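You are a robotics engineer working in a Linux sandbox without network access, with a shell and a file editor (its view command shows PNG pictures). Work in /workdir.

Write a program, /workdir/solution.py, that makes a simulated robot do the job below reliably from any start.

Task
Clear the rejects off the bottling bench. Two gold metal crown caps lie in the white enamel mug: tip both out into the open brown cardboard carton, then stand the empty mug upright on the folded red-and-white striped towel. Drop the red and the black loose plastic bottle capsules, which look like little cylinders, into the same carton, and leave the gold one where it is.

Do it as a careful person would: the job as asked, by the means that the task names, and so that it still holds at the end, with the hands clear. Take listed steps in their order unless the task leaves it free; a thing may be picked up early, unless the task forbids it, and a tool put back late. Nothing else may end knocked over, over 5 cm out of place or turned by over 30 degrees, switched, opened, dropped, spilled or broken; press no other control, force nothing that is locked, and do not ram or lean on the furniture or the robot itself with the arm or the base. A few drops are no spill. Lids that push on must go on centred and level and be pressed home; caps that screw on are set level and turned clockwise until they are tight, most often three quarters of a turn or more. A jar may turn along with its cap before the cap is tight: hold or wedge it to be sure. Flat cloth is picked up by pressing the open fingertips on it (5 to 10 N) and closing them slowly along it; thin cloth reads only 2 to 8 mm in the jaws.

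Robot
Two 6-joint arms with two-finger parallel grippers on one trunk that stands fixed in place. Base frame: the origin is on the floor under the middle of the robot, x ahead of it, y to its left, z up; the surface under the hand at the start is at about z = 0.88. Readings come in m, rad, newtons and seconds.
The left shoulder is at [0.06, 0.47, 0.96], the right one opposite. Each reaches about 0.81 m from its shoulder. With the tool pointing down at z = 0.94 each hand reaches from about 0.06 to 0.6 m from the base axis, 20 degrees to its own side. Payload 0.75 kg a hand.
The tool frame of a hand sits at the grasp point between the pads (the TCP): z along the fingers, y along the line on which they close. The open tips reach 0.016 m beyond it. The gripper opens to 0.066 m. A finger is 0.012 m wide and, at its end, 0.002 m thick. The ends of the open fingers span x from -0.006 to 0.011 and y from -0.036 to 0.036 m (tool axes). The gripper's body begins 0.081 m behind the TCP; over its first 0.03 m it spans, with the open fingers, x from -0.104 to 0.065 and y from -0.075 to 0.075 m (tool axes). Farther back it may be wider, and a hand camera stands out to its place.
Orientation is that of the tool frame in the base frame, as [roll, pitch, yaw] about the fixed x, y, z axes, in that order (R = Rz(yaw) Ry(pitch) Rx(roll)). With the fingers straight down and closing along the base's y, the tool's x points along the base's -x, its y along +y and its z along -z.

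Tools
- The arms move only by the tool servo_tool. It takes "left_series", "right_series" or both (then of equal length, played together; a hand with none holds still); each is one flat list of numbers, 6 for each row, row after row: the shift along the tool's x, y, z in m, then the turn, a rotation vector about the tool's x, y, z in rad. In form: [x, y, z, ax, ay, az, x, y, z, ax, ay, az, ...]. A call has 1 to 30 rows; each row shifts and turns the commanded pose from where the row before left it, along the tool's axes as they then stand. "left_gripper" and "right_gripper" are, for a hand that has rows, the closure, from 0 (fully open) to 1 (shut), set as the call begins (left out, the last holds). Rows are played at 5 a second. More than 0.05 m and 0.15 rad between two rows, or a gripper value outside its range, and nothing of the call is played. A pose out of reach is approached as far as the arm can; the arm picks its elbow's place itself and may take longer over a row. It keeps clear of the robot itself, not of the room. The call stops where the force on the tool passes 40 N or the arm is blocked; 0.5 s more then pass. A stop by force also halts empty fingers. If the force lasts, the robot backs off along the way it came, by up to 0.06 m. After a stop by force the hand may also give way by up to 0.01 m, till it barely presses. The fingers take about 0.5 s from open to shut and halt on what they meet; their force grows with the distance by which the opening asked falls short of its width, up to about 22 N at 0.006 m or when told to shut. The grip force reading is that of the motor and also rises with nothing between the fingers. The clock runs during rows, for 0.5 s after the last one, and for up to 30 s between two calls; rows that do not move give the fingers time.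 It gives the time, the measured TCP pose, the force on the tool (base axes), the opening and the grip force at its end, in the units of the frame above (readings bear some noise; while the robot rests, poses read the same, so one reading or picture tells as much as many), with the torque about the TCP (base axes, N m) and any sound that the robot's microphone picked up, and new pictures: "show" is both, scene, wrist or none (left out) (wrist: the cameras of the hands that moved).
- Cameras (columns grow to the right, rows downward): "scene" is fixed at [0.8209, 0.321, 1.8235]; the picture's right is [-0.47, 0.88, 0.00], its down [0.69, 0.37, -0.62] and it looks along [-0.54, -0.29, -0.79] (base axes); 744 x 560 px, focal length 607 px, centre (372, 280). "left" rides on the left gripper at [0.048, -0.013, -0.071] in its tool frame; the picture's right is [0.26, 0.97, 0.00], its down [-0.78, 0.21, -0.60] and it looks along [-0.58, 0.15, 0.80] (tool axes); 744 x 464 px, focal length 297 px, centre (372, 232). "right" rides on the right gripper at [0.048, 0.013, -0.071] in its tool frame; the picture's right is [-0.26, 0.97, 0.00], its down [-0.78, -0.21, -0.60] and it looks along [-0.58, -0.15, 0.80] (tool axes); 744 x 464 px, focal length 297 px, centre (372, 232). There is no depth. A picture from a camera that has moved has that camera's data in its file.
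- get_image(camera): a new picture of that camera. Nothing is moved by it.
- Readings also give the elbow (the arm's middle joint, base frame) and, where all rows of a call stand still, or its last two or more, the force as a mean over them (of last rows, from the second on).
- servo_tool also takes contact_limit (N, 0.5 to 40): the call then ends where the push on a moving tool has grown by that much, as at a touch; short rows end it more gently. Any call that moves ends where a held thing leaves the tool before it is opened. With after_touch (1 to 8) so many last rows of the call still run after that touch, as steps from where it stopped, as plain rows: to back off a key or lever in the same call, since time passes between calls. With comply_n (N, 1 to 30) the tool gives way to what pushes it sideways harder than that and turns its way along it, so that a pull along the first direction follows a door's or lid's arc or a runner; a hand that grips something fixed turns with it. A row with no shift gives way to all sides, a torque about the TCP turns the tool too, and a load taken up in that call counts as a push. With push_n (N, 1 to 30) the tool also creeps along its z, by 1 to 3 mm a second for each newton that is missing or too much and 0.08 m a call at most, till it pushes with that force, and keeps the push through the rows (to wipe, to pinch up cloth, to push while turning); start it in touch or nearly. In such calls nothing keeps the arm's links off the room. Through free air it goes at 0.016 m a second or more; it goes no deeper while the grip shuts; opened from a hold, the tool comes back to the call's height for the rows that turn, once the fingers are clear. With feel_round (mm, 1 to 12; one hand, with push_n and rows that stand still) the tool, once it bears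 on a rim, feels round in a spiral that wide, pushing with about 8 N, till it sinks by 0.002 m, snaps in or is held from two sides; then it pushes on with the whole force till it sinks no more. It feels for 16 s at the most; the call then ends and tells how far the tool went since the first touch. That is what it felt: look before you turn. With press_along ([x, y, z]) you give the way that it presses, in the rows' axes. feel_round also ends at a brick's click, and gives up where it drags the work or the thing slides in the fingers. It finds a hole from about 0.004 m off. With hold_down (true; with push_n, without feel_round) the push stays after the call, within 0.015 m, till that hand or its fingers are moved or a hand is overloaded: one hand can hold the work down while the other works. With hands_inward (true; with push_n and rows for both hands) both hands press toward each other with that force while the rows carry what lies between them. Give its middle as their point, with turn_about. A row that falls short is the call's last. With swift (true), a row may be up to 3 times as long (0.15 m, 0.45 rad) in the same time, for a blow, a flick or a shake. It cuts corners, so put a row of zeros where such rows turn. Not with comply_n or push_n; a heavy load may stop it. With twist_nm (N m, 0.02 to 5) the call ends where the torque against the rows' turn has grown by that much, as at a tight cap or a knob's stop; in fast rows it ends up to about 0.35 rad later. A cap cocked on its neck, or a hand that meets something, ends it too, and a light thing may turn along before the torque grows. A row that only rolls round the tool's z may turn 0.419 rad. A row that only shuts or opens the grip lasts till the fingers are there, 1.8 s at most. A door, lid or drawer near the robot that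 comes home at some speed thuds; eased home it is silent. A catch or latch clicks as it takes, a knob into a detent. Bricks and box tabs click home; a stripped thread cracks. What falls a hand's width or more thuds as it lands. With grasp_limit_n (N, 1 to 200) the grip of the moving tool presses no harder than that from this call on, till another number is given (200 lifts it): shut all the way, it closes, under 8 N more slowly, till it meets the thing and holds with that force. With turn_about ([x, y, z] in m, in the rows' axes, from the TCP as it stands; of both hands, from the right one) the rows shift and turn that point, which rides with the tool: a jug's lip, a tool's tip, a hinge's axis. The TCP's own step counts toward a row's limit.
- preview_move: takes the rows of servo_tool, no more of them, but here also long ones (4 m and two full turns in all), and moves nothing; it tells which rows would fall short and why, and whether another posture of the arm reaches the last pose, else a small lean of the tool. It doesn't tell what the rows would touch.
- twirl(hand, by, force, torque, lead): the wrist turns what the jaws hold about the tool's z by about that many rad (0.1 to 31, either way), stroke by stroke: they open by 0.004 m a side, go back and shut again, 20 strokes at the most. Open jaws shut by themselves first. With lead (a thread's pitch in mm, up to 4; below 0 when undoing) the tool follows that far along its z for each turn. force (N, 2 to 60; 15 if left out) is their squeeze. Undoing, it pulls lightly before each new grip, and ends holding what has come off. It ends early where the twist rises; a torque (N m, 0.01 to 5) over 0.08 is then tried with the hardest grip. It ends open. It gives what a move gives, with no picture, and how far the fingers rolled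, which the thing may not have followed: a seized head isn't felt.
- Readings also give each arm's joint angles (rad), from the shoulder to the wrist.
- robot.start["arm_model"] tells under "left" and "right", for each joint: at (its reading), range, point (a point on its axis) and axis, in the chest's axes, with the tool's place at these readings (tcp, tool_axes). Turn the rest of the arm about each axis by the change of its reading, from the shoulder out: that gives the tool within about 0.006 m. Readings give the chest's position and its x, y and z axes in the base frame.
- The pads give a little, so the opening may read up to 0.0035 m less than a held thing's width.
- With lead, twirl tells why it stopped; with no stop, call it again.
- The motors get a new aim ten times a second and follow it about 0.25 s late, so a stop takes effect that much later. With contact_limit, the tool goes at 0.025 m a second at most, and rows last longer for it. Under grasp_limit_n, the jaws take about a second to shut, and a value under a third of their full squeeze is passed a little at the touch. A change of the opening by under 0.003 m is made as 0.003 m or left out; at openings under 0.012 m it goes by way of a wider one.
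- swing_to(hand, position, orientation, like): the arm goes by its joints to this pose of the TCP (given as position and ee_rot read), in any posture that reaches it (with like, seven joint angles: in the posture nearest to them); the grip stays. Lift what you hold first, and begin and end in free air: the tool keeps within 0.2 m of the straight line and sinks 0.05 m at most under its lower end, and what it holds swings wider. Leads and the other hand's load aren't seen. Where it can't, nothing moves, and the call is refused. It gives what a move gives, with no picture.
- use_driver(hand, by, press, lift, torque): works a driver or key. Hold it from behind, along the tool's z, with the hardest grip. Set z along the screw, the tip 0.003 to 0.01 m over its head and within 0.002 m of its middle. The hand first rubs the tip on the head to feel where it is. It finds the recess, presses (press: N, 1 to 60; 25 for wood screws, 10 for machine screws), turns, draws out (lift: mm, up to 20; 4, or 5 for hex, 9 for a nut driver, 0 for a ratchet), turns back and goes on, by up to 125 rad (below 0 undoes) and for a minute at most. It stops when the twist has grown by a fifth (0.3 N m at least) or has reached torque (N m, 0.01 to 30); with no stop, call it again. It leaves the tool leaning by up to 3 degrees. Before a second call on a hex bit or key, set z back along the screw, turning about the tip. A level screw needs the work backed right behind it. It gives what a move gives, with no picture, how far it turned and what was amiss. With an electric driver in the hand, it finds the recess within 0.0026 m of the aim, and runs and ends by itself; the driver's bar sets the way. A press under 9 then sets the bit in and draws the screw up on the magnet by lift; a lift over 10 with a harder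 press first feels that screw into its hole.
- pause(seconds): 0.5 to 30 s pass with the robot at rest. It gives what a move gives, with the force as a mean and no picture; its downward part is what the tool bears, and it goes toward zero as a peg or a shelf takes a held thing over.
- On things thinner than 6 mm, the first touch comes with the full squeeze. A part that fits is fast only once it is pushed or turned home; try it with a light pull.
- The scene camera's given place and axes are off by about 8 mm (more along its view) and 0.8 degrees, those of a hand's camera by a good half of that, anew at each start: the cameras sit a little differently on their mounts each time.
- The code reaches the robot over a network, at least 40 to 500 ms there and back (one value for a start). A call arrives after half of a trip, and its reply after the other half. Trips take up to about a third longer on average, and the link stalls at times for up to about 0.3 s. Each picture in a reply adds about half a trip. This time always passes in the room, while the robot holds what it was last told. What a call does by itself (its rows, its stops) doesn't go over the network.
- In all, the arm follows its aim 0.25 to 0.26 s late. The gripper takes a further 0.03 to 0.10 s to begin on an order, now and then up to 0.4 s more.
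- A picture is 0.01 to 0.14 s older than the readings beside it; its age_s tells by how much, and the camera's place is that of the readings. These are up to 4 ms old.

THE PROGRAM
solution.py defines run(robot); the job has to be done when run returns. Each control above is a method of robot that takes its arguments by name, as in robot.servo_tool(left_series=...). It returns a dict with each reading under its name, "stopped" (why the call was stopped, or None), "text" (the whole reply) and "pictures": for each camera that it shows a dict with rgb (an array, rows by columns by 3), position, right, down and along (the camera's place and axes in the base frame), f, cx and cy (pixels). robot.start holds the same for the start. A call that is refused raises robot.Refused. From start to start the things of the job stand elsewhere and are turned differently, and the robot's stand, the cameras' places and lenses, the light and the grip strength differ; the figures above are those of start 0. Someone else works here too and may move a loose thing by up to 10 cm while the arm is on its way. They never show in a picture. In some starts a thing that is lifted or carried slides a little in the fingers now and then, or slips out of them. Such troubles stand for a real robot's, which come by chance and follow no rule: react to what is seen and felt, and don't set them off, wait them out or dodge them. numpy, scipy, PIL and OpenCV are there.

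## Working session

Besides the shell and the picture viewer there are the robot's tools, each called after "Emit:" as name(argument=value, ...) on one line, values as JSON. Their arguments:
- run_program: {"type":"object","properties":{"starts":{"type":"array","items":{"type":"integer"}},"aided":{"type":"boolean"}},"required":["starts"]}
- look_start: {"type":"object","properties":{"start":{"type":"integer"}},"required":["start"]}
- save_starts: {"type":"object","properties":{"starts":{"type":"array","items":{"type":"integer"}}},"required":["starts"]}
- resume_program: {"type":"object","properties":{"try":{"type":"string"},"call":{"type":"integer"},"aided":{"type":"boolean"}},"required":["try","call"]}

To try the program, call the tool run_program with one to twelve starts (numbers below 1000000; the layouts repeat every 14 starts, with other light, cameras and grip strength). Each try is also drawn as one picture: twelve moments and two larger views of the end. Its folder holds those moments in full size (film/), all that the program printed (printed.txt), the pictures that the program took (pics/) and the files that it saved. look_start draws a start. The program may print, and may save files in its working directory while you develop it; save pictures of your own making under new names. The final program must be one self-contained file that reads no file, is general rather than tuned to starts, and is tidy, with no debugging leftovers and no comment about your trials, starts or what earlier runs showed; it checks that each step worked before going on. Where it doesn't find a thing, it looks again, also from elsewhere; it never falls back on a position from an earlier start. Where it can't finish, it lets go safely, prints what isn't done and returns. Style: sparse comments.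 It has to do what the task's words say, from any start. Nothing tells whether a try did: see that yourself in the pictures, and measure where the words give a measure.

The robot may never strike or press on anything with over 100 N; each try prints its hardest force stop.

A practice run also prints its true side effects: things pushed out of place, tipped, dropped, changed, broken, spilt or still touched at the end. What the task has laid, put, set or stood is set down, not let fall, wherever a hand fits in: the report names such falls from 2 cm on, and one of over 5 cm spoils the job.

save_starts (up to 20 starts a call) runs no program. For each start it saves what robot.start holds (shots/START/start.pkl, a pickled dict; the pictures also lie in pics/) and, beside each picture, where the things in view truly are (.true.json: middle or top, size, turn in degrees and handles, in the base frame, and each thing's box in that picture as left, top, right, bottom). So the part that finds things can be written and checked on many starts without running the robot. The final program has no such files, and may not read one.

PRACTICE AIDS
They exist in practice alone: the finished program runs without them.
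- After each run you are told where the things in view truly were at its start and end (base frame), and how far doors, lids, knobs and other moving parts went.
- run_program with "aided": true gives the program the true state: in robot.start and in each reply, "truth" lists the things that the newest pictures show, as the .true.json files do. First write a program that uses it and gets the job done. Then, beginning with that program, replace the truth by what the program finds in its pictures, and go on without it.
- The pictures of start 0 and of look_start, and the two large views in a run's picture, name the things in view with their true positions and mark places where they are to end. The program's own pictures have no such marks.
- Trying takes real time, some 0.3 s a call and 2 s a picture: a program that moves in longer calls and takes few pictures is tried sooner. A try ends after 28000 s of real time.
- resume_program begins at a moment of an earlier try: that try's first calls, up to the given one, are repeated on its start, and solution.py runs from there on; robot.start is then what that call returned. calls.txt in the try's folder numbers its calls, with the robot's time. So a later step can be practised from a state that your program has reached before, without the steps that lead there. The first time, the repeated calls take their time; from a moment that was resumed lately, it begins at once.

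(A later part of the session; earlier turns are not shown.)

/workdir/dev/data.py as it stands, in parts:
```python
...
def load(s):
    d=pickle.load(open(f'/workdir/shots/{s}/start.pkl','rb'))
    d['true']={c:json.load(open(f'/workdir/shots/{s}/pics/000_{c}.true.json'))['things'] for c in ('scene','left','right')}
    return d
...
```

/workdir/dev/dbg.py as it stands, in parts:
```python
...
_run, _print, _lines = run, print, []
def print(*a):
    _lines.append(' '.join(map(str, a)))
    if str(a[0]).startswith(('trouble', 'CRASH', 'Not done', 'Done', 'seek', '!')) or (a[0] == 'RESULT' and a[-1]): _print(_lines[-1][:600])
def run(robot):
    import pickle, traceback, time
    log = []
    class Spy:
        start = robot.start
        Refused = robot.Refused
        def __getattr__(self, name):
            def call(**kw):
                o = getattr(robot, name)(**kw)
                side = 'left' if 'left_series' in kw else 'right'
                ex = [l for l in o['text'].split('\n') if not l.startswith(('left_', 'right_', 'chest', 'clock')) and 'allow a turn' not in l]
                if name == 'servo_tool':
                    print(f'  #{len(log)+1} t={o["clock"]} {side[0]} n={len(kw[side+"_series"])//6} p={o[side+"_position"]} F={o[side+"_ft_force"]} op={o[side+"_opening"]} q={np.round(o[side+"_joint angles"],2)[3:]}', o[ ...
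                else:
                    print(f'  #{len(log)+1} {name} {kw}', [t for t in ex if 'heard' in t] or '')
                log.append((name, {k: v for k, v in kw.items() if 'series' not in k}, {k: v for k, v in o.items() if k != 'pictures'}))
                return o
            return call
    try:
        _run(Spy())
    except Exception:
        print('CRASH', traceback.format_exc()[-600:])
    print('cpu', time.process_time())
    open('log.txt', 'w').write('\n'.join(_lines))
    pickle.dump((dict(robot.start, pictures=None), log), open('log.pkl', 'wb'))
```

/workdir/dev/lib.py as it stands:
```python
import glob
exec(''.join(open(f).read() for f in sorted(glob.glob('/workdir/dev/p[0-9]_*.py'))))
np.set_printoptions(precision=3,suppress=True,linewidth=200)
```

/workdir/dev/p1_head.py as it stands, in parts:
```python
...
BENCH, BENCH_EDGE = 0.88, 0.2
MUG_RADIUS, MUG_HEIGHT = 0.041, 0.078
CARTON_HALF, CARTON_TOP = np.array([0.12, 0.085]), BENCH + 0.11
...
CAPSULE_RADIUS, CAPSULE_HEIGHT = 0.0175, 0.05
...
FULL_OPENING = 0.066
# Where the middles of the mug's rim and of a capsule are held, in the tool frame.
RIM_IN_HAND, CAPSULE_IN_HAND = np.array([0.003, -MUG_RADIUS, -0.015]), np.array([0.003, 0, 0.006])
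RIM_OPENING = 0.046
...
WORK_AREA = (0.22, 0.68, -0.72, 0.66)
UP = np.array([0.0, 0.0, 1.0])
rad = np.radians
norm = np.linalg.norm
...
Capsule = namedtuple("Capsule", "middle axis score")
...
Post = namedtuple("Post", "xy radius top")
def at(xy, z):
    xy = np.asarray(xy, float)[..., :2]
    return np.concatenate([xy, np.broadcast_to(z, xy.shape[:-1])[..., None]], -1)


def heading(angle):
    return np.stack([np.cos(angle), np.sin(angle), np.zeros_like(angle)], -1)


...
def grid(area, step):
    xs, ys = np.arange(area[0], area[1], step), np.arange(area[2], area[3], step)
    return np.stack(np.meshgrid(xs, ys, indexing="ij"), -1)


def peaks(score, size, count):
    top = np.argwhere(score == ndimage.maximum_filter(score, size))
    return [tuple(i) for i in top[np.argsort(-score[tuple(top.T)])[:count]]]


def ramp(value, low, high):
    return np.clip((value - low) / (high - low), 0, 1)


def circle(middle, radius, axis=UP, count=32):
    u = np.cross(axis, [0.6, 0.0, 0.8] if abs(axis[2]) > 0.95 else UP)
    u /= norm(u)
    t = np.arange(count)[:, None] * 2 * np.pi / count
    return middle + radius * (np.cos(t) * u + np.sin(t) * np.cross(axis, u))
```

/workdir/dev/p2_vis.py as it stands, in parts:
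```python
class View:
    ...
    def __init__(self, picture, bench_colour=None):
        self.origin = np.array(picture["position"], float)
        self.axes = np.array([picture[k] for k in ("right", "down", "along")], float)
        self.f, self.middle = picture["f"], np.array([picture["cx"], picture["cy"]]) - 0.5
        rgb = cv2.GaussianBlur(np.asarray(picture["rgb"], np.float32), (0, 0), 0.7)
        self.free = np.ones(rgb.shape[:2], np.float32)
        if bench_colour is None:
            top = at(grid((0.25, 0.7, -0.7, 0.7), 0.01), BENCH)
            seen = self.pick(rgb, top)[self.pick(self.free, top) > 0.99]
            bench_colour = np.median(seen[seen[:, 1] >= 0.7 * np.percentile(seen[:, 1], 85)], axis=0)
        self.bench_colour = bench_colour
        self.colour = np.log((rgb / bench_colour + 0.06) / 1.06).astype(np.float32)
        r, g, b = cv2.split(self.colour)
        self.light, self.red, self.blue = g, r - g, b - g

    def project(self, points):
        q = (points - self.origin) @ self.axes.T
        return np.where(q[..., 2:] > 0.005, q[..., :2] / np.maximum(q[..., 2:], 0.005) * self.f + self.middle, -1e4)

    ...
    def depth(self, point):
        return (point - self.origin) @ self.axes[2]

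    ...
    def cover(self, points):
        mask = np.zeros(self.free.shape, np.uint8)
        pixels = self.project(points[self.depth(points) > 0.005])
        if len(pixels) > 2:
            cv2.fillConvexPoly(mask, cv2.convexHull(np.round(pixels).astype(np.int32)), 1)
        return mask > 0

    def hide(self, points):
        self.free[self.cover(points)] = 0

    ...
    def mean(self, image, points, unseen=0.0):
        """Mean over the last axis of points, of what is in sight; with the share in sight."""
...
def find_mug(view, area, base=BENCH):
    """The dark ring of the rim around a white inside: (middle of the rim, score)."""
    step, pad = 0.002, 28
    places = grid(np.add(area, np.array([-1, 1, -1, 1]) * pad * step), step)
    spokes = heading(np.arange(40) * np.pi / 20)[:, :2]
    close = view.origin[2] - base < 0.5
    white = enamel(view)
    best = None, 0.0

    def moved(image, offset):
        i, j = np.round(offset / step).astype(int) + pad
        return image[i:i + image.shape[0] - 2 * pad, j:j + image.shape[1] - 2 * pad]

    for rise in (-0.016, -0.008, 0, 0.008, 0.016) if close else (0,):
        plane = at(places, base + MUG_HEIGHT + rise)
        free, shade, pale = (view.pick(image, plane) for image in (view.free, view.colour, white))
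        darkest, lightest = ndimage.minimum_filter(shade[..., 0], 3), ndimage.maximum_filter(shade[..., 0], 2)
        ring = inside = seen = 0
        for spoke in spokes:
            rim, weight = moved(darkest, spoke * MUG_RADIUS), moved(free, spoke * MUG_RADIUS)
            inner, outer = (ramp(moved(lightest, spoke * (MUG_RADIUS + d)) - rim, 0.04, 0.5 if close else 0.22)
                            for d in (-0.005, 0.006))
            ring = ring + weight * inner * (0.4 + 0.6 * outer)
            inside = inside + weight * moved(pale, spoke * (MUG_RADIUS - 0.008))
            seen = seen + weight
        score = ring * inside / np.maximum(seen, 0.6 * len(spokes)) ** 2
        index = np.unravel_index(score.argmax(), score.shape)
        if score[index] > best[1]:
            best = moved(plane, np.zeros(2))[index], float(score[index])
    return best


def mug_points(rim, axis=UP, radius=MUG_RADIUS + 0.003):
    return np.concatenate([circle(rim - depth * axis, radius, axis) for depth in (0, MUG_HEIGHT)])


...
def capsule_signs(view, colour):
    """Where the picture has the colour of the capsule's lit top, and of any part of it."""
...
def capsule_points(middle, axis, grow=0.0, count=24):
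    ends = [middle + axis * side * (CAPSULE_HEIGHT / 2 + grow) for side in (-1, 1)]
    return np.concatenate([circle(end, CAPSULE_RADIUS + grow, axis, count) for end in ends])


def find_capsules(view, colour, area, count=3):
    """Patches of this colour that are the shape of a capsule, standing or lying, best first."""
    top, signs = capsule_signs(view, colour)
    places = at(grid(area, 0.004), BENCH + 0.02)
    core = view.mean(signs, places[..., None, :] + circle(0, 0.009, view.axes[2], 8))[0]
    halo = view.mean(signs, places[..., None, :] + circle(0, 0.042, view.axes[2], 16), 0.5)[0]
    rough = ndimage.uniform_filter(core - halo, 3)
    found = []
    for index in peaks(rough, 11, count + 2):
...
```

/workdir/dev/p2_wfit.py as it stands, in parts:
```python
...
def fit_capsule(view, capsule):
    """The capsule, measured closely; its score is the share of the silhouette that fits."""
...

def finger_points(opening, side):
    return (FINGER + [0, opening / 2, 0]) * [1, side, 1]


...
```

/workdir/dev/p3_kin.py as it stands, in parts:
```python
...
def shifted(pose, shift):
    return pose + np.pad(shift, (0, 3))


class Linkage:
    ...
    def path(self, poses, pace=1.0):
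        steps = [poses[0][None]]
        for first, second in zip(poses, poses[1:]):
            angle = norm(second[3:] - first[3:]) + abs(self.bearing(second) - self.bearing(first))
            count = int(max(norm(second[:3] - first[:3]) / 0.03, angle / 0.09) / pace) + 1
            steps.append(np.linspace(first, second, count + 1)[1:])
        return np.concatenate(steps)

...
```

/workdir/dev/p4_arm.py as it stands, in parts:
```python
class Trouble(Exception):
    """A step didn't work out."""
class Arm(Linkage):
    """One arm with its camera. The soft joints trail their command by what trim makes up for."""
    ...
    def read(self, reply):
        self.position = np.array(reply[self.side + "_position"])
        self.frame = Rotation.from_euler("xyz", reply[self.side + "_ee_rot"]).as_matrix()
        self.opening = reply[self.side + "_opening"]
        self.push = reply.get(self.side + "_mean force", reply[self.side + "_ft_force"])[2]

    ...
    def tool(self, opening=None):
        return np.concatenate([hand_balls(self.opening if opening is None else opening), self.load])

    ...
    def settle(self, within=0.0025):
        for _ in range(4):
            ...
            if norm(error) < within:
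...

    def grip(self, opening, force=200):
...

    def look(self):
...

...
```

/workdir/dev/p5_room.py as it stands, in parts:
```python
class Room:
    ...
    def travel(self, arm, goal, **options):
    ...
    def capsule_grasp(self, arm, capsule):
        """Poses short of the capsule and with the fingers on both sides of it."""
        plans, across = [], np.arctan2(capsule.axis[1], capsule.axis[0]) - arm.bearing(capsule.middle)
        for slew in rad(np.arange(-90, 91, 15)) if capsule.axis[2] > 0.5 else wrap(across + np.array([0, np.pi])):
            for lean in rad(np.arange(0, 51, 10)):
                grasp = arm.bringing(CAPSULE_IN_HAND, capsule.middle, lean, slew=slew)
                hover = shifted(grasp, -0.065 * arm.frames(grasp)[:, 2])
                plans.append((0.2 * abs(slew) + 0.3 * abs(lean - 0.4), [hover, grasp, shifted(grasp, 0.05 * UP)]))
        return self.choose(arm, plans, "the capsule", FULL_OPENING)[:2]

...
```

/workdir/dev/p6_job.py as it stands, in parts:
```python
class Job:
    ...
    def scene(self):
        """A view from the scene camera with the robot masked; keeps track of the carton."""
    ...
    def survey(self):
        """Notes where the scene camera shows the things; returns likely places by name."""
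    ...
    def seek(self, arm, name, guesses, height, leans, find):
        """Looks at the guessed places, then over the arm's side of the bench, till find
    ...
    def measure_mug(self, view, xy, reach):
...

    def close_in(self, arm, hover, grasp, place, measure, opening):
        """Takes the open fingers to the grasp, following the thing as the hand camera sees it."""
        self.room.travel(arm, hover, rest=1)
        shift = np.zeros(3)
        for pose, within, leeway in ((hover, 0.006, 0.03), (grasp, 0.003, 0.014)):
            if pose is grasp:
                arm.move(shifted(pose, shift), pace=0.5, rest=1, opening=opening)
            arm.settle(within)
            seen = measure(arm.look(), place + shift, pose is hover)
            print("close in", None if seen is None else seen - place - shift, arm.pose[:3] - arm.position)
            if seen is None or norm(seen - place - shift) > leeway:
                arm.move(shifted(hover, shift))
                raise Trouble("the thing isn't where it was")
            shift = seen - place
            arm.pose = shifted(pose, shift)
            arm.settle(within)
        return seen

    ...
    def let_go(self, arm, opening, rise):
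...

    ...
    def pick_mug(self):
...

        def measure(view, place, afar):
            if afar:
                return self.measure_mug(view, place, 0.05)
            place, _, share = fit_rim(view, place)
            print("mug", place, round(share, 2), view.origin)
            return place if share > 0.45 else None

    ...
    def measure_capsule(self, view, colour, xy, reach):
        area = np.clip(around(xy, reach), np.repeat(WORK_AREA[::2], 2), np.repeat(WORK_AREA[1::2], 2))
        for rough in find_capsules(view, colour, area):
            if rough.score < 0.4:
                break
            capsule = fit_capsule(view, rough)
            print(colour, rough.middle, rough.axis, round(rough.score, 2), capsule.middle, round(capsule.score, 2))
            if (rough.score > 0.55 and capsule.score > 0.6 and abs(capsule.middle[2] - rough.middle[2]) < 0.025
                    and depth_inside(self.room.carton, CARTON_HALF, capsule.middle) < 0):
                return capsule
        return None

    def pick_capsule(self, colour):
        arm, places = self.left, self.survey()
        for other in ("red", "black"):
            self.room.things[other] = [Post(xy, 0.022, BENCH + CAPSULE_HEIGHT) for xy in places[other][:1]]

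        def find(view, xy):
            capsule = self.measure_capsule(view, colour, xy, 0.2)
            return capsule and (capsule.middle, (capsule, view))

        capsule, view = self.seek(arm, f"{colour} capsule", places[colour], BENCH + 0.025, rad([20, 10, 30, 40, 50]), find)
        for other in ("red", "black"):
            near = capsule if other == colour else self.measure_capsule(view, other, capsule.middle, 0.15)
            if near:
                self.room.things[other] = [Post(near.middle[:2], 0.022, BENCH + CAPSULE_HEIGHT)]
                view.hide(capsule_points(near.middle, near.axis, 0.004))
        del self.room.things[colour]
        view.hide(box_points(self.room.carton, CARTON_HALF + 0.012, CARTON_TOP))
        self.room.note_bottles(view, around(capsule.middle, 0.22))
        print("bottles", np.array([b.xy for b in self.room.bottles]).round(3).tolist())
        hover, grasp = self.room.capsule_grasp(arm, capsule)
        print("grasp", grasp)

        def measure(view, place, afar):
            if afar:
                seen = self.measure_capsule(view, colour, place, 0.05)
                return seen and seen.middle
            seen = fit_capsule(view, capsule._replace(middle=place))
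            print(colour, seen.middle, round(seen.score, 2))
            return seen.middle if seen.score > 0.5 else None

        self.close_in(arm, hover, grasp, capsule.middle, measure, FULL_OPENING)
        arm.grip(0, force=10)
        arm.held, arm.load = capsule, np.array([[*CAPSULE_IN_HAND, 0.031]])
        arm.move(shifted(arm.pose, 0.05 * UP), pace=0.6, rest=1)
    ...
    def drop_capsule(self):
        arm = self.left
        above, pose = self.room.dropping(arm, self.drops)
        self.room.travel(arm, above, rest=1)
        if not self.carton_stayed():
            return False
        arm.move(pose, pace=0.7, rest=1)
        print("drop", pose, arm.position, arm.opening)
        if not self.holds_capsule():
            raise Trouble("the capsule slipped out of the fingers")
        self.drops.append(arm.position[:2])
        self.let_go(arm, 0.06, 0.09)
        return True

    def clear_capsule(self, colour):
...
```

```bash
cd /workdir && cat > dev/ed.py <<'E'
def sub(f,a,b):
    f='/workdir/dev/'+f; s=open(f).read(); assert s.count(a)==1,(f,a,s.count(a)); open(f,'w').write(s.replace(a,b))
def func(f,name,new):
    """replace a def (top level or method) by name"""
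    import re
    f='/workdir/dev/'+f; L=open(f).read().split('\n')
    i=[k for k,l in enumerate(L) if re.match(r'( {4})?def '+name+r'\(',l)]; assert len(i)==1,(name,i); i=i[0]
    ind=len(L[i])-len(L[i].lstrip()); j=i+1
    while j<len(L) and (not L[j].strip() or len(L[j])-len(L[j].lstrip())>ind): j+=1
    while not L[j-1].strip(): j-=1
    L[i:j]=new.strip('\n').split('\n') if new else []
    open(f,'w').write('\n'.join(L))
E
python3 - <<'E'
import sys; sys.path.insert(0,'/workdir/dev')
from ed import *
sub('p1_head.py','MUG_RADIUS, MUG_HEIGHT = 0.041, 0.078','MUG_RADIUS, MUG_HEIGHT = 0.0425, 0.079')
sub('p1_head.py','np.array([0.003, -MUG_RADIUS, -0.015])','np.array([0.003, -0.04, -0.016])')
sub('p2_vis.py','spoke * (MUG_RADIUS - 0.008)','spoke * (MUG_RADIUS - 0.009)')
sub('p2_vis.py','radius=MUG_RADIUS + 0.003','radius=MUG_RADIUS + 0.002')
sub('p2_vis.py','''        self.free = np.ones''','''        self.close = self.origin[2] < BENCH + 0.5
        self.free = np.ones''')
sub('p2_vis.py','''    close = view.origin[2] - base < 0.5
''','')
sub('p2_vis.py','0.016) if close else','0.016) if view.close else')
sub('p2_vis.py','0.5 if close else','0.5 if view.close else')
func('p2_vis.py','find_capsules','''
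def slide_capsule(view, signs, middle, axis, reach):
    """Slides the capsule's silhouette across the picture: (ray to the best place, score)."""
    body, wide = (view.cover(capsule_points(middle, axis, grow)) for grow in (0, 0.008))
    if not body.any():
        return view.ray(view.project(middle)), 0.0
    margin = int(reach * view.f / view.depth(middle)) + 1
    rows, columns = ndimage.find_objects(wide.astype(np.uint8))[0]
    window = slice(rows.start, rows.stop + 2 * margin), slice(columns.start, columns.stop + 2 * margin)
    free, sign = (np.pad(image, margin)[window] for image in (view.free, signs))
    shares = []
    for mask in (body, wide & ~body):
        kernel = np.float32(mask[rows, columns] / max(mask.sum(), 1))
        seen = cv2.matchTemplate(free, kernel, cv2.TM_CCORR)
        shares.append(cv2.matchTemplate(sign * free, kernel, cv2.TM_CCORR) / np.maximum(seen, 0.7))
    _, score, _, corner = cv2.minMaxLoc(shares[0] - shares[1])
    return view.ray(view.project(middle) + corner - margin), score


def find_capsules(view, colour, area):
    """Patches of this colour that are the shape of a capsule, standing or lying, best first."""
    top, signs = capsule_signs(view, colour)
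    places = at(grid(area, 0.004), BENCH + 0.02)
    core = view.mean(signs, places[..., None, :] + circle(0, 0.009, view.axes[2], 8))[0]
    halo = view.mean(signs, places[..., None, :] + circle(0, 0.042, view.axes[2], 16), 0.5)[0]
    rough = ndimage.uniform_filter(core - halo, 3)
    found = []
    for index in (index for index in peaks(rough, 11, 5) if rough[index] > 0.15):
        options = []
        for axis in [UP, *heading(rad(np.arange(0, 180, 15)))]:
            middle = at(places[index], BENCH + (CAPSULE_HEIGHT / 2 if axis[2] else CAPSULE_RADIUS))
            ray, score = slide_capsule(view, signs, middle, axis, 0.02)
            options.append(Capsule(view.origin + ray * (middle[2] - view.origin[2]) / ray[2], axis, score + 0.06 * axis[2]))
        best = max(options, key=lambda capsule: capsule.score)
        if not view.close:
            body = view.cover(capsule_points(best.middle, best.axis)) & (view.free > 0)
            best = best._replace(score=best.score * ramp(top[body].sum() / max(body.sum(), 1), 0.02, 0.15))
        if all(norm(best.middle - other.middle) > 0.02 for other in found):
            found.append(best)
    return sorted(found, key=lambda capsule: -capsule.score)[:3]
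''')
sub('p2_wfit.py','''def finger_points(''','''def track_capsule(view, colour, middle, axis, reach):
    """The middle of a capsule that is expected close before the camera; None if it isn't there."""
    ray, score = slide_capsule(view, capsule_signs(view, colour)[1], middle, axis, reach)
    capsule = Capsule(view.origin + ray * view.depth(middle), axis, score)
    for _ in range(2):
        capsule = fit_capsule(view, capsule)
    print(colour, "track", middle, capsule.middle, round(score, 2), round(capsule.score, 2))
    return capsule.middle if score > 0.35 and capsule.score > 0.55 else None


def finger_points(''')
func('p6_job.py','close_in','''
    def close_in(self, arm, hover, grasp, place, track, opening):
        """Takes the open fingers to the grasp, following the thing as the hand camera sees it."""
        self.room.travel(arm, hover, rest=1)
        shift = np.zeros(3)
        for pose, within, leeway in ((hover, 0.006, 0.04), (hover, 0.006, 0.012), (grasp, 0.003, 0.014)):
            if pose is grasp:
                arm.move(shifted(pose, shift), pace=0.5, rest=1, opening=opening)
            arm.settle(within)
            seen = track(arm.look(), place + shift, leeway)
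            print("close in", None if seen is None else seen - place - shift, arm.pose[:3] - arm.position)
            if seen is None or norm(seen - place - shift) > leeway:
                arm.move(shifted(hover, shift))
                raise Trouble("the thing isn't where it was")
            shift = seen - place
            arm.pose = shifted(pose, shift)
            arm.settle(within)
        return seen
''')
sub('p6_job.py','''        def measure(view, place, afar):
            if afar:
                return self.measure_mug(view, place, 0.05)
''','''        def measure(view, place, reach):
            if reach > 0.02:
                return self.measure_mug(view, place, reach)
''')
func('p6_job.py','pick_capsule','''
    def pick_capsule(self, colour):
        arm, places = self.left, self.survey()
        for other in ("red", "black"):
            self.room.things[other] = [Post(xy, 0.022, BENCH + CAPSULE_HEIGHT) for xy in places[other][:1]]

        def find(view, xy):
            capsule = self.measure_capsule(view, colour, xy, 0.2)
            return capsule and (capsule.middle, (capsule, view))

        capsule, view = self.seek(arm, f"{colour} capsule", places[colour], BENCH + 0.025, rad([20, 10, 30, 40, 50]), find)
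        agreeing = [xy for xy in places[colour] if norm(xy - capsule.middle[:2]) < 0.05]
        middle = at(np.mean([capsule.middle[:2], *agreeing[:1]], axis=0), BENCH + (CAPSULE_HEIGHT / 2 if capsule.axis[2] else CAPSULE_RADIUS))
        for other in ("red", "black"):
            near = capsule if other == colour else self.measure_capsule(view, other, capsule.middle, 0.2)
            if near:
                self.room.things[other] = [Post((near.middle + middle - capsule.middle)[:2], 0.022, BENCH + CAPSULE_HEIGHT)]
                view.hide(capsule_points(near.middle, near.axis, 0.004))
        del self.room.things[colour]
        hover, grasp = self.room.capsule_grasp(arm, capsule._replace(middle=middle))
        print("grasp", grasp)
        self.close_in(arm, hover, grasp, middle, lambda view, place, reach: track_capsule(view, colour, place, capsule.axis, reach), FULL_OPENING)
        arm.grip(0, force=10)
        arm.held, arm.load = capsule, np.array([[*CAPSULE_IN_HAND, 0.031]])
        arm.move(shifted(arm.pose, 0.05 * UP), pace=0.6, rest=1)
''')
sub('p6_job.py','rough.score > 0.55 and capsule.score > 0.6 and','capsule.score > 0.75 and')
sub('p6_job.py','''        self.let_go(arm, 0.06, 0.09)
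''','''        self.let_go(arm, 0.06, 0.09)
        arm.look()
''')
sub('p5_room.py','0.3 * abs(lean - 0.4)','0.3 * abs(lean - 0.45)')
sub('dbg.py','''    try:
        _run(Spy())''','''    paths, _move = [], Arm.move
    def move(self, *poses, **kw):
        paths.append((len(log), self.side, self.path([self.pose, *poses], 0.5), self.tool(), self.position - self.pose[:3]))
        return _move(self, *poses, **kw)
    Arm.move = move
    try:
        _run(Spy())''')
sub('dbg.py','''    open('log.txt', 'w')''','''    pickle.dump(paths, open('paths.pkl', 'wb'))
    open('log.txt', 'w')''')
E
cat > dev/t_m.py <<'E'
import sys,time;sys.path.insert(0,'/workdir/dev')
from lib import *;from data import *;from t_scene import scene
out=[]
for s in STARTS[::2]:
    d=load(s);v=scene(d)
    mug=np.array(get(s,'enamel mug')[0]['centre'][:2])+[0,.016]
    rim,sc=find_mug(v,WORK_AREA[:3]+(0.25,),BENCH+0.008)
    out.append(f'{s}:{norm(rim[:2]-mug)*1000:.0f}/{sc:.2f}')
print(*out)
E
python3 dev/t_m.py; dev/build.sh
```

```text
0:17/0.72 2:13/0.52 4:13/0.74 6:5/0.67 8:27/0.87 10:5/0.53 12:4/0.68 14:19/0.74 16:13/0.64 18:13/0.58 20:35/0.60 22:8/0.67 24:19/0.71 26:20/0.55 28:9/0.56 30:22/0.52 32:13/0.61 34:19/0.41 36:17/0.74 38:14/0.55 40:22/0.76 42:17/0.71 44:19/0.41 46:10/0.69 48:9/0.62 50:9/0.53 52:4/0.39 54:28/0.47 56:18/0.69 58:5/0.71 60:13/0.87 62:5/0.56 64:21/0.46 66:15/0.72 68:13/0.56 70:33/0.62 72:10/0.51 74:4/0.73 76:36/0.50 78:26/0.81
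1238 solution.py
```

Emit:
run_program(starts=[107,108,109,110,111,112,113,115,116,118], aided=true)

```text
start 107: the program ran to its end; ended at 164 s after 82 calls; force stops 0; side effects: none; picture: runs/010_start107/film.png
truly, at the start (base frame, m): enamel mug middle [0.45, -0.271, 0.92], turned -90.0 degrees; empty waste carton middle [0.428, -0.042, 0.935], turned 83.0 degrees; crown cap middle [0.45, -0.239, 0.887], turned -90.0 degrees; folded tea towel middle [0.452, -0.556, 0.888], turned 140.0 degrees; shrink capsule middle [0.475, 0.28, 0.905], turned -34.0 degrees; shrink capsule middle [0.535, 0.266, 0.905], turned -78.0 degrees; corked bottle middle [0.64, 0.474, 1.03], turned -90.0 degrees; new cork middle [0.632, 0.579, 0.908], turned -34.0 degrees; juice bottle middle [0.64, -0.276, 0.995], turned -90.0 degrees; new cork middle [0.632, 0.624, 0.908], turned -87.0 degrees; shrink capsule middle [0.64, 0.314, 0.905], turned -90.0 degrees
truly, at the end (base frame, m): enamel mug middle [0.434, -0.555, 0.937], turned -161.0 degrees; empty waste carton middle [0.428, -0.042, 0.935], turned 83.0 degrees; folded tea towel middle [0.452, -0.556, 0.888], turned 140.0 degrees; shrink capsule middle [0.429, -0.022, 0.909], turned -62.0 degrees; shrink capsule middle [0.471, -0.046, 0.902], turned 116.0 degrees; corked bottle middle [0.64, 0.474, 1.03], turned -90.0 degrees; house wine bottle middle [0.63, 0.774, 1.03], turned -90.0 degrees; wooden box lid middle [0.64, -0.606, 0.885], turned -90.0 degrees
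truly, parts that move: cloths drawer slides from 0 (shut) to 315 (open) mm: 0 at the start, 0 to 0 on the way, 0 at the end; ribbon drawer slides from 0 (shut) to 315 (open) mm: 0 at the start, 0 to 0 on the way, 0 at the end; sprung label roller slides from 0 (shut) to 22 (open) mm: -0 at the start, -0 to -0 on the way, -0 at the end; labeller roller arm turns from 0 (shut) to 52 (open) degrees: 0 at the start, 0 to 0 on the way, 0 at the end; labeller turntable turns from 0 (shut) to 360 (open) degrees: 0 at the start, 0 to 0 on the way, 0 at the end; bottle labeller crank turns from 0 (shut) to 360 (open) degrees: 0 at the start, 0 to 0 on the way, 0 at the end

start 108: the program ran to its end; ended at 137 s after 90 calls; force stops 0; side effects: none; picture: runs/010_start108/film.png
truly, at the start (base frame, m): enamel mug middle [0.37, -0.215, 0.92], turned -90.0 degrees; empty waste carton middle [0.364, -0.02, 0.935], turned 179.0 degrees; crown cap middle [0.37, -0.183, 0.887], turned -90.0 degrees; folded tea towel middle [0.343, -0.542, 0.888], turned 15.0 degrees; shrink capsule middle [0.424, 0.24, 0.905], turned -24.0 degrees; shrink capsule middle [0.342, 0.35, 0.905], turned -96.0 degrees; corked bottle middle [0.56, 0.53, 1.03], turned -90.0 degrees; shrink capsule middle [0.56, 0.37, 0.905], turned -90.0 degrees; wooden box lid middle [0.56, -0.55, 0.885], turned -90.0 degrees; new cork middle [0.552, 0.635, 0.908], turned -34.0 degrees; corked bottle middle [0.545, 0.2, 1.03], turned -90.0 degrees; juice bottle middle [0.56, -0.22, 0.995], turned -90.0 degrees; new cork middle [0.552, 0.68, 0.908], turned -87.0 degrees; new cork middle [0.608, 0.635, 0.908], turned 125.0 degrees; new cork middle [0.552, 0.725, 0.908], turned -140.0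 degrees; cork tray middle [0.58, 0.68, 0.891], turned -90.0 degrees
truly, at the end (base frame, m): enamel mug middle [0.332, -0.539, 0.937], turned -169.0 degrees; empty waste carton middle [0.364, -0.02, 0.935], turned 179.0 degrees; crown cap middle [0.282, -0.076, 0.887], turned 7.0 degrees; crown cap middle [0.264, -0.03, 0.887], turned -161.0 degrees; folded tea towel middle [0.343, -0.542, 0.888], turned 15.0 degrees; shrink capsule middle [0.36, -0.014, 0.909], turned -47.0 degrees; shrink capsule middle [0.323, 0.003, 0.909], turned -130.0 degrees; corked bottle middle [0.56, 0.53, 1.03], turned -90.0 degrees; wooden box lid middle [0.56, -0.55, 0.885], turned -90.0 degrees; house wine bottle middle [0.55, 0.83, 1.03], turned -90.0 degrees; cork tray middle [0.58, 0.68, 0.891], turned -90.0 degrees; new cork middle [0.608, 0.635, 0.908], turned 125.0 degrees; new cork middle [0.608, 0.68, 0.908], turned -9.0 degrees; shrink capsule middle [0.56, 0.37, 0.905], turned -90.0 degrees; new cork middle [0.608, 0.725, 0.908], turned -105.0 degrees; stoppers drawer middle [0.445, -0.69, 0.745], slid to 0.0 (shut 0.0, open 0.315)
truly, parts that move: sprung label roller slides from 0 (shut) to 22 (open) mm: -0 at the start, -0 to -0 on the way, -0 at the end; labeller roller arm turns from 0 (shut) to 52 (open) degrees: 0 at the start, 0 to 0 on the way, 0 at the end; ribbon drawer slides from 0 (shut) to 315 (open) mm: 0 at the start, 0 to 0 on the way, 0 at the end; stoppers drawer slides from 0 (shut) to 315 (open) mm: 0 at the start, 0 to 0 on the way, 0 at the end

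start 109: the program ran to its end; ended at 156 s after 84 calls; force stops 0; side effects: none; picture: runs/010_start109/film.png
truly, at the start (base frame, m): enamel mug middle [0.4, -0.152, 0.92], turned -90.0 degrees; empty waste carton middle [0.375, 0.12, 0.935], turned -62.0 degrees; crown cap middle [0.4, -0.12, 0.887], turned -90.0 degrees; crown cap middle [0.4, -0.154, 0.887], turned -90.0 degrees; folded tea towel middle [0.41, -0.389, 0.888], turned -91.0 degrees; shrink capsule middle [0.451, 0.34, 0.905], turned 156.0 degrees; shrink capsule middle [0.382, 0.44, 0.905], turned -75.0 degrees; corked bottle middle [0.59, 0.593, 1.03], turned -90.0 degrees; corked bottle middle [0.575, 0.263, 1.03], turned -90.0 degrees; shrink capsule middle [0.59, 0.433, 0.905], turned -90.0 degrees; wooden box lid middle [0.59, -0.487, 0.885], turned -90.0 degrees; new cork middle [0.582, 0.698, 0.908], turned -34.0 degrees
truly, at the end (base frame, m): enamel mug middle [0.403, -0.383, 0.937], turned -157.0 degrees; empty waste carton middle [0.375, 0.12, 0.935], turned -62.0 degrees; crown cap middle [0.38, 0.156, 0.887], turned 89.0 degrees; crown cap middle [0.328, 0.07, 0.887], turned 20.0 degrees; folded tea towel middle [0.41, -0.389, 0.888], turned -91.0 degrees; shrink capsule middle [0.352, 0.192, 0.909], turned -129.0 degrees; shrink capsule middle [0.309, 0.118, 0.902], turned 16.0 degrees; corked bottle middle [0.59, 0.593, 1.03], turned -90.0 degrees; wooden box lid middle [0.59, -0.487, 0.885], turned -90.0 degrees; shrink capsule middle [0.59, 0.433, 0.905], turned -90.0 degrees; stoppers drawer middle [0.445, -0.59, 0.745], slid to 0.0 (shut 0.0, open 0.315); wooden box lid middle [0.58, -0.797, 0.905], turned -89.0 degrees; wooden box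 lid middle [0.58, -0.797, 0.895], turned -91.0 degrees
truly, parts that move: sprung label roller slides from 0 (shut) to 22 (open) mm: -0 at the start, -0 to -0 on the way, -0 at the end; labeller roller arm turns from 0 (shut) to 52 (open) degrees: 0 at the start, 0 to 0 on the way, 0 at the end; labeller turntable turns from 0 (shut) to 360 (open) degrees: 0 at the start, 0 to 0 on the way, 0 at the end; stoppers drawer slides from 0 (shut) to 315 (open) mm: 0 at the start, 0 to 0 on the way, 0 at the end

start 110: the program ran to its end; ended at 185 s after 103 calls; force stops 0; side effects: none; picture: runs/010_start110/film.png
truly, at the start (base frame, m): enamel mug middle [0.45, -0.214, 0.92], turned -90.0 degrees; empty waste carton middle [0.392, -0.034, 0.935], turned 175.0 degrees; crown cap middle [0.45, -0.182, 0.887], turned -90.0 degrees; folded tea towel middle [0.453, -0.526, 0.888], turned 60.0 degrees; shrink capsule middle [0.424, 0.376, 0.905], turned 54.0 degrees; shrink capsule middle [0.5, 0.35, 0.905], turned 2.0 degrees; corked bottle middle [0.64, 0.531, 1.03], turned -90.0 degrees; shrink capsule middle [0.64, 0.371, 0.905], turned -90.0 degrees; wooden box lid middle [0.64, -0.549, 0.885], turned -90.0 degrees; new cork middle [0.632, 0.636, 0.908], turned -34.0 degrees; corked bottle middle [0.625, 0.201, 1.03], turned -90.0 degrees
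truly, at the end (base frame, m): enamel mug middle [0.437, -0.529, 0.937], turned -172.0 degrees; empty waste carton middle [0.392, -0.034, 0.935], turned 175.0 degrees; crown cap middle [0.405, -0.101, 0.887], turned 125.0 degrees; crown cap middle [0.367, -0.085, 0.887], turned 135.0 degrees; folded tea towel middle [0.453, -0.526, 0.888], turned 60.0 degrees; shrink capsule middle [0.391, -0.035, 0.909], turned 10.0 degrees; shrink capsule middle [0.353, -0.013, 0.909], turned -41.0 degrees; corked bottle middle [0.64, 0.531, 1.03], turned -90.0 degrees
truly, parts that move: cloths drawer slides from 0 (shut) to 315 (open) mm: 0 at the start, 0 to 0 on the way, 0 at the end; ribbon drawer slides from 0 (shut) to 315 (open) mm: 0 at the start, 0 to 0 on the way, 0 at the end; sprung label roller slides from 0 (shut) to 22 (open) mm: -0 at the start, -0 to -0 on the way, -0 at the end; labeller roller arm turns from 0 (shut) to 52 (open) degrees: 0 at the start, 0 to 0 on the way, 0 at the end

start 111: the program ran to its end; ended at 156 s after 108 calls; force stops 0; side effects: none; picture: runs/010_start111/film.png
truly, at the start (base frame, m): enamel mug middle [0.4, -0.082, 0.92], turned -90.0 degrees; empty waste carton middle [0.434, 0.136, 0.935], turned 91.0 degrees; crown cap middle [0.4, -0.05, 0.887], turned -90.0 degrees; folded tea towel middle [0.343, -0.386, 0.888], turned 37.0 degrees; shrink capsule middle [0.4, 0.363, 0.905], turned -53.0 degrees; shrink capsule middle [0.37, 0.486, 0.905], turned -49.0 degrees; corked bottle middle [0.575, 0.333, 1.03], turned -90.0 degrees; shrink capsule middle [0.59, 0.503, 0.905], turned -90.0 degrees; corked bottle middle [0.59, 0.663, 1.03], turned -90.0 degrees; wooden box lid middle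 [0.59, -0.417, 0.885], turned -90.0 degrees
truly, at the end (base frame, m): enamel mug middle [0.337, -0.368, 0.937], turned -137.0 degrees; empty waste carton middle [0.434, 0.136, 0.935], turned 91.0 degrees; crown cap middle [0.431, 0.185, 0.887], turned -171.0 degrees; crown cap middle [0.491, 0.094, 0.887], turned -90.0 degrees; folded tea towel middle [0.343, -0.386, 0.888], turned 37.0 degrees; shrink capsule middle [0.408, 0.051, 0.902], turned -138.0 degrees; shrink capsule middle [0.423, 0.134, 0.902], turned -14.0 degrees; corked bottle middle [0.59, 0.663, 1.03], turned -90.0 degrees; shrink capsule middle [0.59, 0.503, 0.905], turned -90.0 degrees; wooden box lid middle [0.58, -0.727, 0.905], turned -89.0 degrees; wooden box lid middle [0.58, -0.727, 0.895], turned -91.0 degrees; corked bottle middle [0.575, 0.333, 1.03], turned -90.0 degrees; wooden box lid middle [0.58, -0.727, 0.885], turned -89.0 degrees; stoppers drawer middle [0.445, -0.59, 0.745], slid to 0.0 (shut 0.0, open 0.315); wooden box lid middle [0.59, -0.417, 0.885], turned -90.0 degrees
truly, parts that move: sprung label roller slides from 0 (shut) to 22 (open) mm: -0 at the start, -0 to -0 on the way, -0 at the end; labeller roller arm turns from 0 (shut) to 52 (open) degrees: 0 at the start, 0 to 0 on the way, 0 at the end; bottle labeller crank turns from 0 (shut) to 360 (open) degrees: 0 at the start, 0 to 0 on the way, 0 at the end; corks drawer slides from 0 (shut) to 315 (open) mm: 0 at the start, 0 to 0 on the way, 0 at the end; labeller turntable turns from 0 (shut) to 360 (open) degrees: 0 at the start, 0 to 0 on the way, 0 at the end; stoppers drawer slides from 0 (shut) to 315 (open) mm: 0 at the start, 0 to 0 on the way, 0 at the end

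start 112: the program ran to its end; ended at 160 s after 95 calls; force stops 0; side effects: none; picture: runs/010_start112/film.png
truly, at the start (base frame, m): enamel mug middle [0.339, -0.165, 0.92], turned -90.0 degrees; empty waste carton middle [0.338, 0.059, 0.935], turned -177.0 degrees; crown cap middle [0.339, -0.133, 0.887], turned -90.0 degrees; folded tea towel middle [0.328, -0.448, 0.888], turned -17.0 degrees; shrink capsule middle [0.277, 0.397, 0.905], turned 156.0 degrees; shrink capsule middle [0.444, 0.337, 0.905], turned -2.0 degrees; corked bottle middle [0.529, 0.58, 1.03], turned -90.0 degrees; shrink capsule middle [0.529, 0.42, 0.905], turned -90.0 degrees; corked bottle middle [0.514, 0.25, 1.03], turned -90.0 degrees; wooden box lid middle [0.529, -0.5, 0.885], turned -90.0 degrees; new cork middle [0.521, 0.685, 0.908], turned -34.0 degrees; juice bottle middle [0.529, -0.17, 0.995], turned -90.0 degrees; new cork middle [0.577, 0.685, 0.908], turned 125.0 degrees
truly, at the end (base frame, m): enamel mug middle [0.323, -0.451, 0.937], turned -160.0 degrees; empty waste carton middle [0.338, 0.059, 0.935], turned -177.0 degrees; crown cap middle [0.395, -0.01, 0.899], turned -85.0 degrees; crown cap middle [0.325, 0.033, 0.887], turned -41.0 degrees; folded tea towel middle [0.328, -0.448, 0.888], turned -17.0 degrees; shrink capsule middle [0.337, 0.068, 0.909], turned 119.0 degrees; shrink capsule middle [0.272, 0.09, 0.902], turned 34.0 degrees; corked bottle middle [0.529, 0.58, 1.03], turned -90.0 degrees; wooden box lid middle [0.529, -0.5, 0.885], turned -90.0 degrees; shrink capsule middle [0.529, 0.42, 0.905], turned -90.0 degrees; new cork middle [0.577, 0.685, 0.908], turned 125.0 degrees; cork tray middle [0.549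, 0.73, 0.891], turned -90.0 degrees; wooden box lid middle [0.519, -0.81, 0.905], turned -89.0 degrees; new cork middle [0.577, 0.73, 0.908], turned -9.0 degrees; wooden box lid middle [0.519, -0.81, 0.895], turned -91.0 degrees; house wine bottle middle [0.519, 0.88, 1.03], turned -90.0 degrees
truly, parts that move: stoppers drawer slides from 0 (shut) to 315 (open) mm: 0 at the start, 0 to 0 on the way, 0 at the end; ribbon drawer slides from 0 (shut) to 315 (open) mm: 0 at the start, 0 to 0 on the way, 0 at the end; corks drawer slides from 0 (shut) to 315 (open) mm: 0 at the start, 0 to 0 on the way, 0 at the end; sprung label roller slides from 0 (shut) to 22 (open) mm: -0 at the start, -0 to -0 on the way, -0 at the end; labeller roller arm turns from 0 (shut) to 52 (open) degrees: 0 at the start, 0 to 0 on the way, 0 at the end

start 113: the program ran to its end; ended at 141 s after 88 calls; force stops 0; side effects: none; picture: runs/010_start113/film.png
truly, at the start (base frame, m): enamel mug middle [0.4, -0.174, 0.92], turned -90.0 degrees; empty waste carton middle [0.354, 0.087, 0.935], turned 173.0 degrees; crown cap middle [0.4, -0.142, 0.887], turned -90.0 degrees; crown cap middle [0.4, -0.176, 0.887], turned -90.0 degrees; folded tea towel middle [0.36, -0.433, 0.888], turned 34.0 degrees; shrink capsule middle [0.371, 0.227, 0.905], turned 157.0 degrees; shrink capsule middle [0.496, 0.37, 0.905], turned 108.0 degrees; corked bottle middle [0.59, 0.571, 1.03], turned -90.0 degrees; shrink capsule middle [0.59, 0.411, 0.905], turned -90.0 degrees; corked bottle middle [0.575, 0.241, 1.03], turned -90.0 degrees; wooden box lid middle [0.59, -0.509, 0.885], turned -90.0 degrees; new cork middle [0.582, 0.676, 0.908], turned -34.0 degrees
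truly, at the end (base frame, m): enamel mug middle [0.359, -0.443, 0.937], turned -148.0 degrees; empty waste carton middle [0.354, 0.087, 0.935], turned 173.0 degrees; crown cap middle [0.332, 0.036, 0.887], turned 102.0 degrees; crown cap middle [0.348, 0.022, 0.892], turned 144.0 degrees; folded tea towel middle [0.36, -0.433, 0.888], turned 34.0 degrees; shrink capsule middle [0.363, 0.124, 0.902], turned 173.0 degrees; shrink capsule middle [0.322, 0.144, 0.902], turned -11.0 degrees; corked bottle middle [0.59, 0.571, 1.03], turned -90.0 degrees; wooden box lid middle [0.59, -0.509, 0.885], turned -90.0 degrees; shrink capsule middle [0.59, 0.411, 0.905], turned -90.0 degrees; stoppers drawer middle [0.445, -0.69, 0.745], slid to 0.0 (shut 0.0, open 0.315)
truly, parts that move: corks drawer slides from 0 (shut) to 315 (open) mm: 0 at the start, 0 to 0 on the way, 0 at the end; sprung label roller slides from 0 (shut) to 22 (open) mm: -0 at the start, -0 to -0 on the way, -0 at the end; ribbon drawer slides from 0 (shut) to 315 (open) mm: 0 at the start, 0 to 0 on the way, 0 at the end; labeller roller arm turns from 0 (shut) to 52 (open) degrees: 0 at the start, 0 to 0 on the way, 0 at the end; stoppers drawer slides from 0 (shut) to 315 (open) mm: 0 at the start, 0 to 0 on the way, 0 at the end

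start 115: the program ran to its end; ended at 169 s after 94 calls; force stops 0; side effects: none; picture: runs/010_start115/film.png
truly, at the start (base frame, m): enamel mug middle [0.4, -0.183, 0.92], turned -90.0 degrees; empty waste carton middle [0.52, 0.069, 0.935], turned 168.0 degrees; crown cap middle [0.4, -0.185, 0.887], turned -90.0 degrees; folded tea towel middle [0.346, -0.461, 0.888], turned 41.0 degrees; shrink capsule middle [0.378, 0.236, 0.905], turned -104.0 degrees; shrink capsule middle [0.41, 0.321, 0.905], turned 47.0 degrees; corked bottle middle [0.59, 0.562, 1.03], turned -90.0 degrees; shrink capsule middle [0.59, 0.402, 0.905], turned -90.0 degrees; wooden box lid middle [0.59, -0.518, 0.885], turned -90.0 degrees; corked bottle middle [0.575, 0.232, 1.03], turned -90.0 degrees; new cork middle [0.582, 0.667, 0.908], turned -34.0 degrees; new cork middle [0.582, 0.712, 0.908], turned -87.0 degrees; juice bottle middle [0.59, -0.188, 0.995], turned -90.0 degrees
truly, at the end (base frame, m): enamel mug middle [0.339, -0.446, 0.937], turned -154.0 degrees; empty waste carton middle [0.52, 0.069, 0.935], turned 168.0 degrees; crown cap middle [0.494, 0.038, 0.887], turned -106.0 degrees; crown cap middle [0.452, 0.032, 0.887], turned -68.0 degrees; folded tea towel middle [0.346, -0.461, 0.888], turned 41.0 degrees; shrink capsule middle [0.571, 0.087, 0.902], turned 90.0 degrees; shrink capsule middle [0.511, 0.106, 0.902], turned -45.0 degrees; corked bottle middle [0.59, 0.562, 1.03], turned -90.0 degrees; wooden box lid middle [0.59, -0.518, 0.885], turned -90.0 degrees; stoppers drawer middle [0.445, -0.69, 0.745], slid to 0.0 (shut 0.0, open 0.315); shrink capsule middle [0.59, 0.402, 0.905], turned -90.0 degrees
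truly, parts that move: cloths drawer slides from 0 (shut) to 315 (open) mm: 0 at the start, 0 to 0 on the way, 0 at the end; sprung label roller slides from 0 (shut) to 22 (open) mm: -0 at the start, -0 to -0 on the way, -0 at the end; labeller roller arm turns from 0 (shut) to 52 (open) degrees: 0 at the start, 0 to 0 on the way, 0 at the end; corks drawer slides from 0 (shut) to 315 (open) mm: 0 at the start, 0 to 0 on the way, 0 at the end; stoppers drawer slides from 0 (shut) to 315 (open) mm: 0 at the start, 0 to 0 on the way, 0 at the end; ribbon drawer slides from 0 (shut) to 315 (open) mm: 0 at the start, 0 to 0 on the way, 0 at the end; labeller turntable turns from 0 (shut) to 360 (open) degrees: 0 at the start, 0 to 0 on the way, 0 at the end; bottle labeller crank turns from 0 (shut) to 360 (open) degrees: 0 at the start, 0 to 0 on the way, 0 at the end

start 116: the program ran to its end; ended at 162 s after 89 calls; force stops 0; side effects: none; picture: runs/010_start116/film.png
truly, at the start (base frame, m): enamel mug middle [0.45, -0.171, 0.92], turned -90.0 degrees; empty waste carton middle [0.365, 0.07, 0.935], turned 86.0 degrees; crown cap middle [0.45, -0.139, 0.887], turned -90.0 degrees; folded tea towel middle [0.446, -0.424, 0.888], turned -151.0 degrees; shrink capsule middle [0.387, 0.257, 0.905], turned -52.0 degrees; shrink capsule middle [0.5, 0.428, 0.905], turned 145.0 degrees; corked bottle middle [0.64, 0.574, 1.03], turned -90.0 degrees; shrink capsule middle [0.64, 0.414, 0.905], turned -90.0 degrees; corked bottle middle [0.625, 0.244, 1.03], turned -90.0 degrees; wooden box lid middle [0.64, -0.506, 0.885], turned -90.0 degrees
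truly, at the end (base frame, m): enamel mug middle [0.446, -0.436, 0.937], turned -146.0 degrees; empty waste carton middle [0.365, 0.07, 0.935], turned 86.0 degrees; crown cap middle [0.318, 0.016, 0.892], turned -132.0 degrees; folded tea towel middle [0.446, -0.424, 0.888], turned -151.0 degrees; shrink capsule middle [0.365, 0.074, 0.909], turned -41.0 degrees; shrink capsule middle [0.355, 0.141, 0.902], turned 50.0 degrees; corked bottle middle [0.64, 0.574, 1.03], turned -90.0 degrees
truly, parts that move: cloths drawer slides from 0 (shut) to 315 (open) mm: 0 at the start, 0 to 0 on the way, 0 at the end; ribbon drawer slides from 0 (shut) to 315 (open) mm: 0 at the start, 0 to 0 on the way, 0 at the end; sprung label roller slides from 0 (shut) to 22 (open) mm: -0 at the start, -0 to -0 on the way, -0 at the end; labeller roller arm turns from 0 (shut) to 52 (open) degrees: 0 at the start, 0 to 0 on the way, 0 at the end
trouble: the right arm was stopped (out of reach)

start 118: the program ran to its end; ended at 143 s after 87 calls; force stops 0; side effects: none; picture: runs/010_start118/film.png
truly, at the start (base frame, m): enamel mug middle [0.458, -0.115, 0.92], turned -90.0 degrees; empty waste carton middle [0.372, 0.158, 0.935], turned 135.0 degrees; crown cap middle [0.458, -0.083, 0.887], turned -90.0 degrees; crown cap middle [0.458, -0.117, 0.887], turned -90.0 degrees; folded tea towel middle [0.399, -0.411, 0.888], turned -44.0 degrees; shrink capsule middle [0.421, 0.415, 0.905], turned -143.0 degrees; shrink capsule middle [0.473, 0.349, 0.905], turned -104.0 degrees; corked bottle middle [0.633, 0.3, 1.03], turned -90.0 degrees; corked bottle middle [0.648, 0.63, 1.03], turned -90.0 degrees; shrink capsule middle [0.648, 0.47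, 0.905], turned -90.0 degrees; wooden box lid middle [0.648, -0.45, 0.885], turned -90.0 degrees
truly, at the end (base frame, m): enamel mug middle [0.4, -0.424, 0.937], turned -143.0 degrees; empty waste carton middle [0.372, 0.158, 0.935], turned 135.0 degrees; crown cap middle [0.362, 0.074, 0.887], turned 13.0 degrees; crown cap middle [0.368, 0.118, 0.887], turned -102.0 degrees; folded tea towel middle [0.399, -0.411, 0.888], turned -44.0 degrees; shrink capsule middle [0.376, 0.151, 0.909], turned -148.0 degrees; shrink capsule middle [0.353, 0.194, 0.909], turned -72.0 degrees; corked bottle middle [0.648, 0.63, 1.03], turned -90.0 degrees; stoppers drawer middle [0.445, -0.59, 0.745], slid to 0.0 (shut 0.0, open 0.315)
truly, parts that move: bottle labeller crank turns from 0 (shut) to 360 (open) degrees: 0 at the start, 0 to 0 on the way, 0 at the end; sprung label roller slides from 0 (shut) to 22 (open) mm: -0 at the start, -0 to -0 on the way, -0 at the end; labeller roller arm turns from 0 (shut) to 52 (open) degrees: 0 at the start, 0 to 0 on the way, 0 at the end; labeller turntable turns from 0 (shut) to 360 (open) degrees: 0 at the start, 0 to 0 on the way, 0 at the end; stoppers drawer slides from 0 (shut) to 315 (open) mm: 0 at the start, 0 to 0 on the way, 0 at the end
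```

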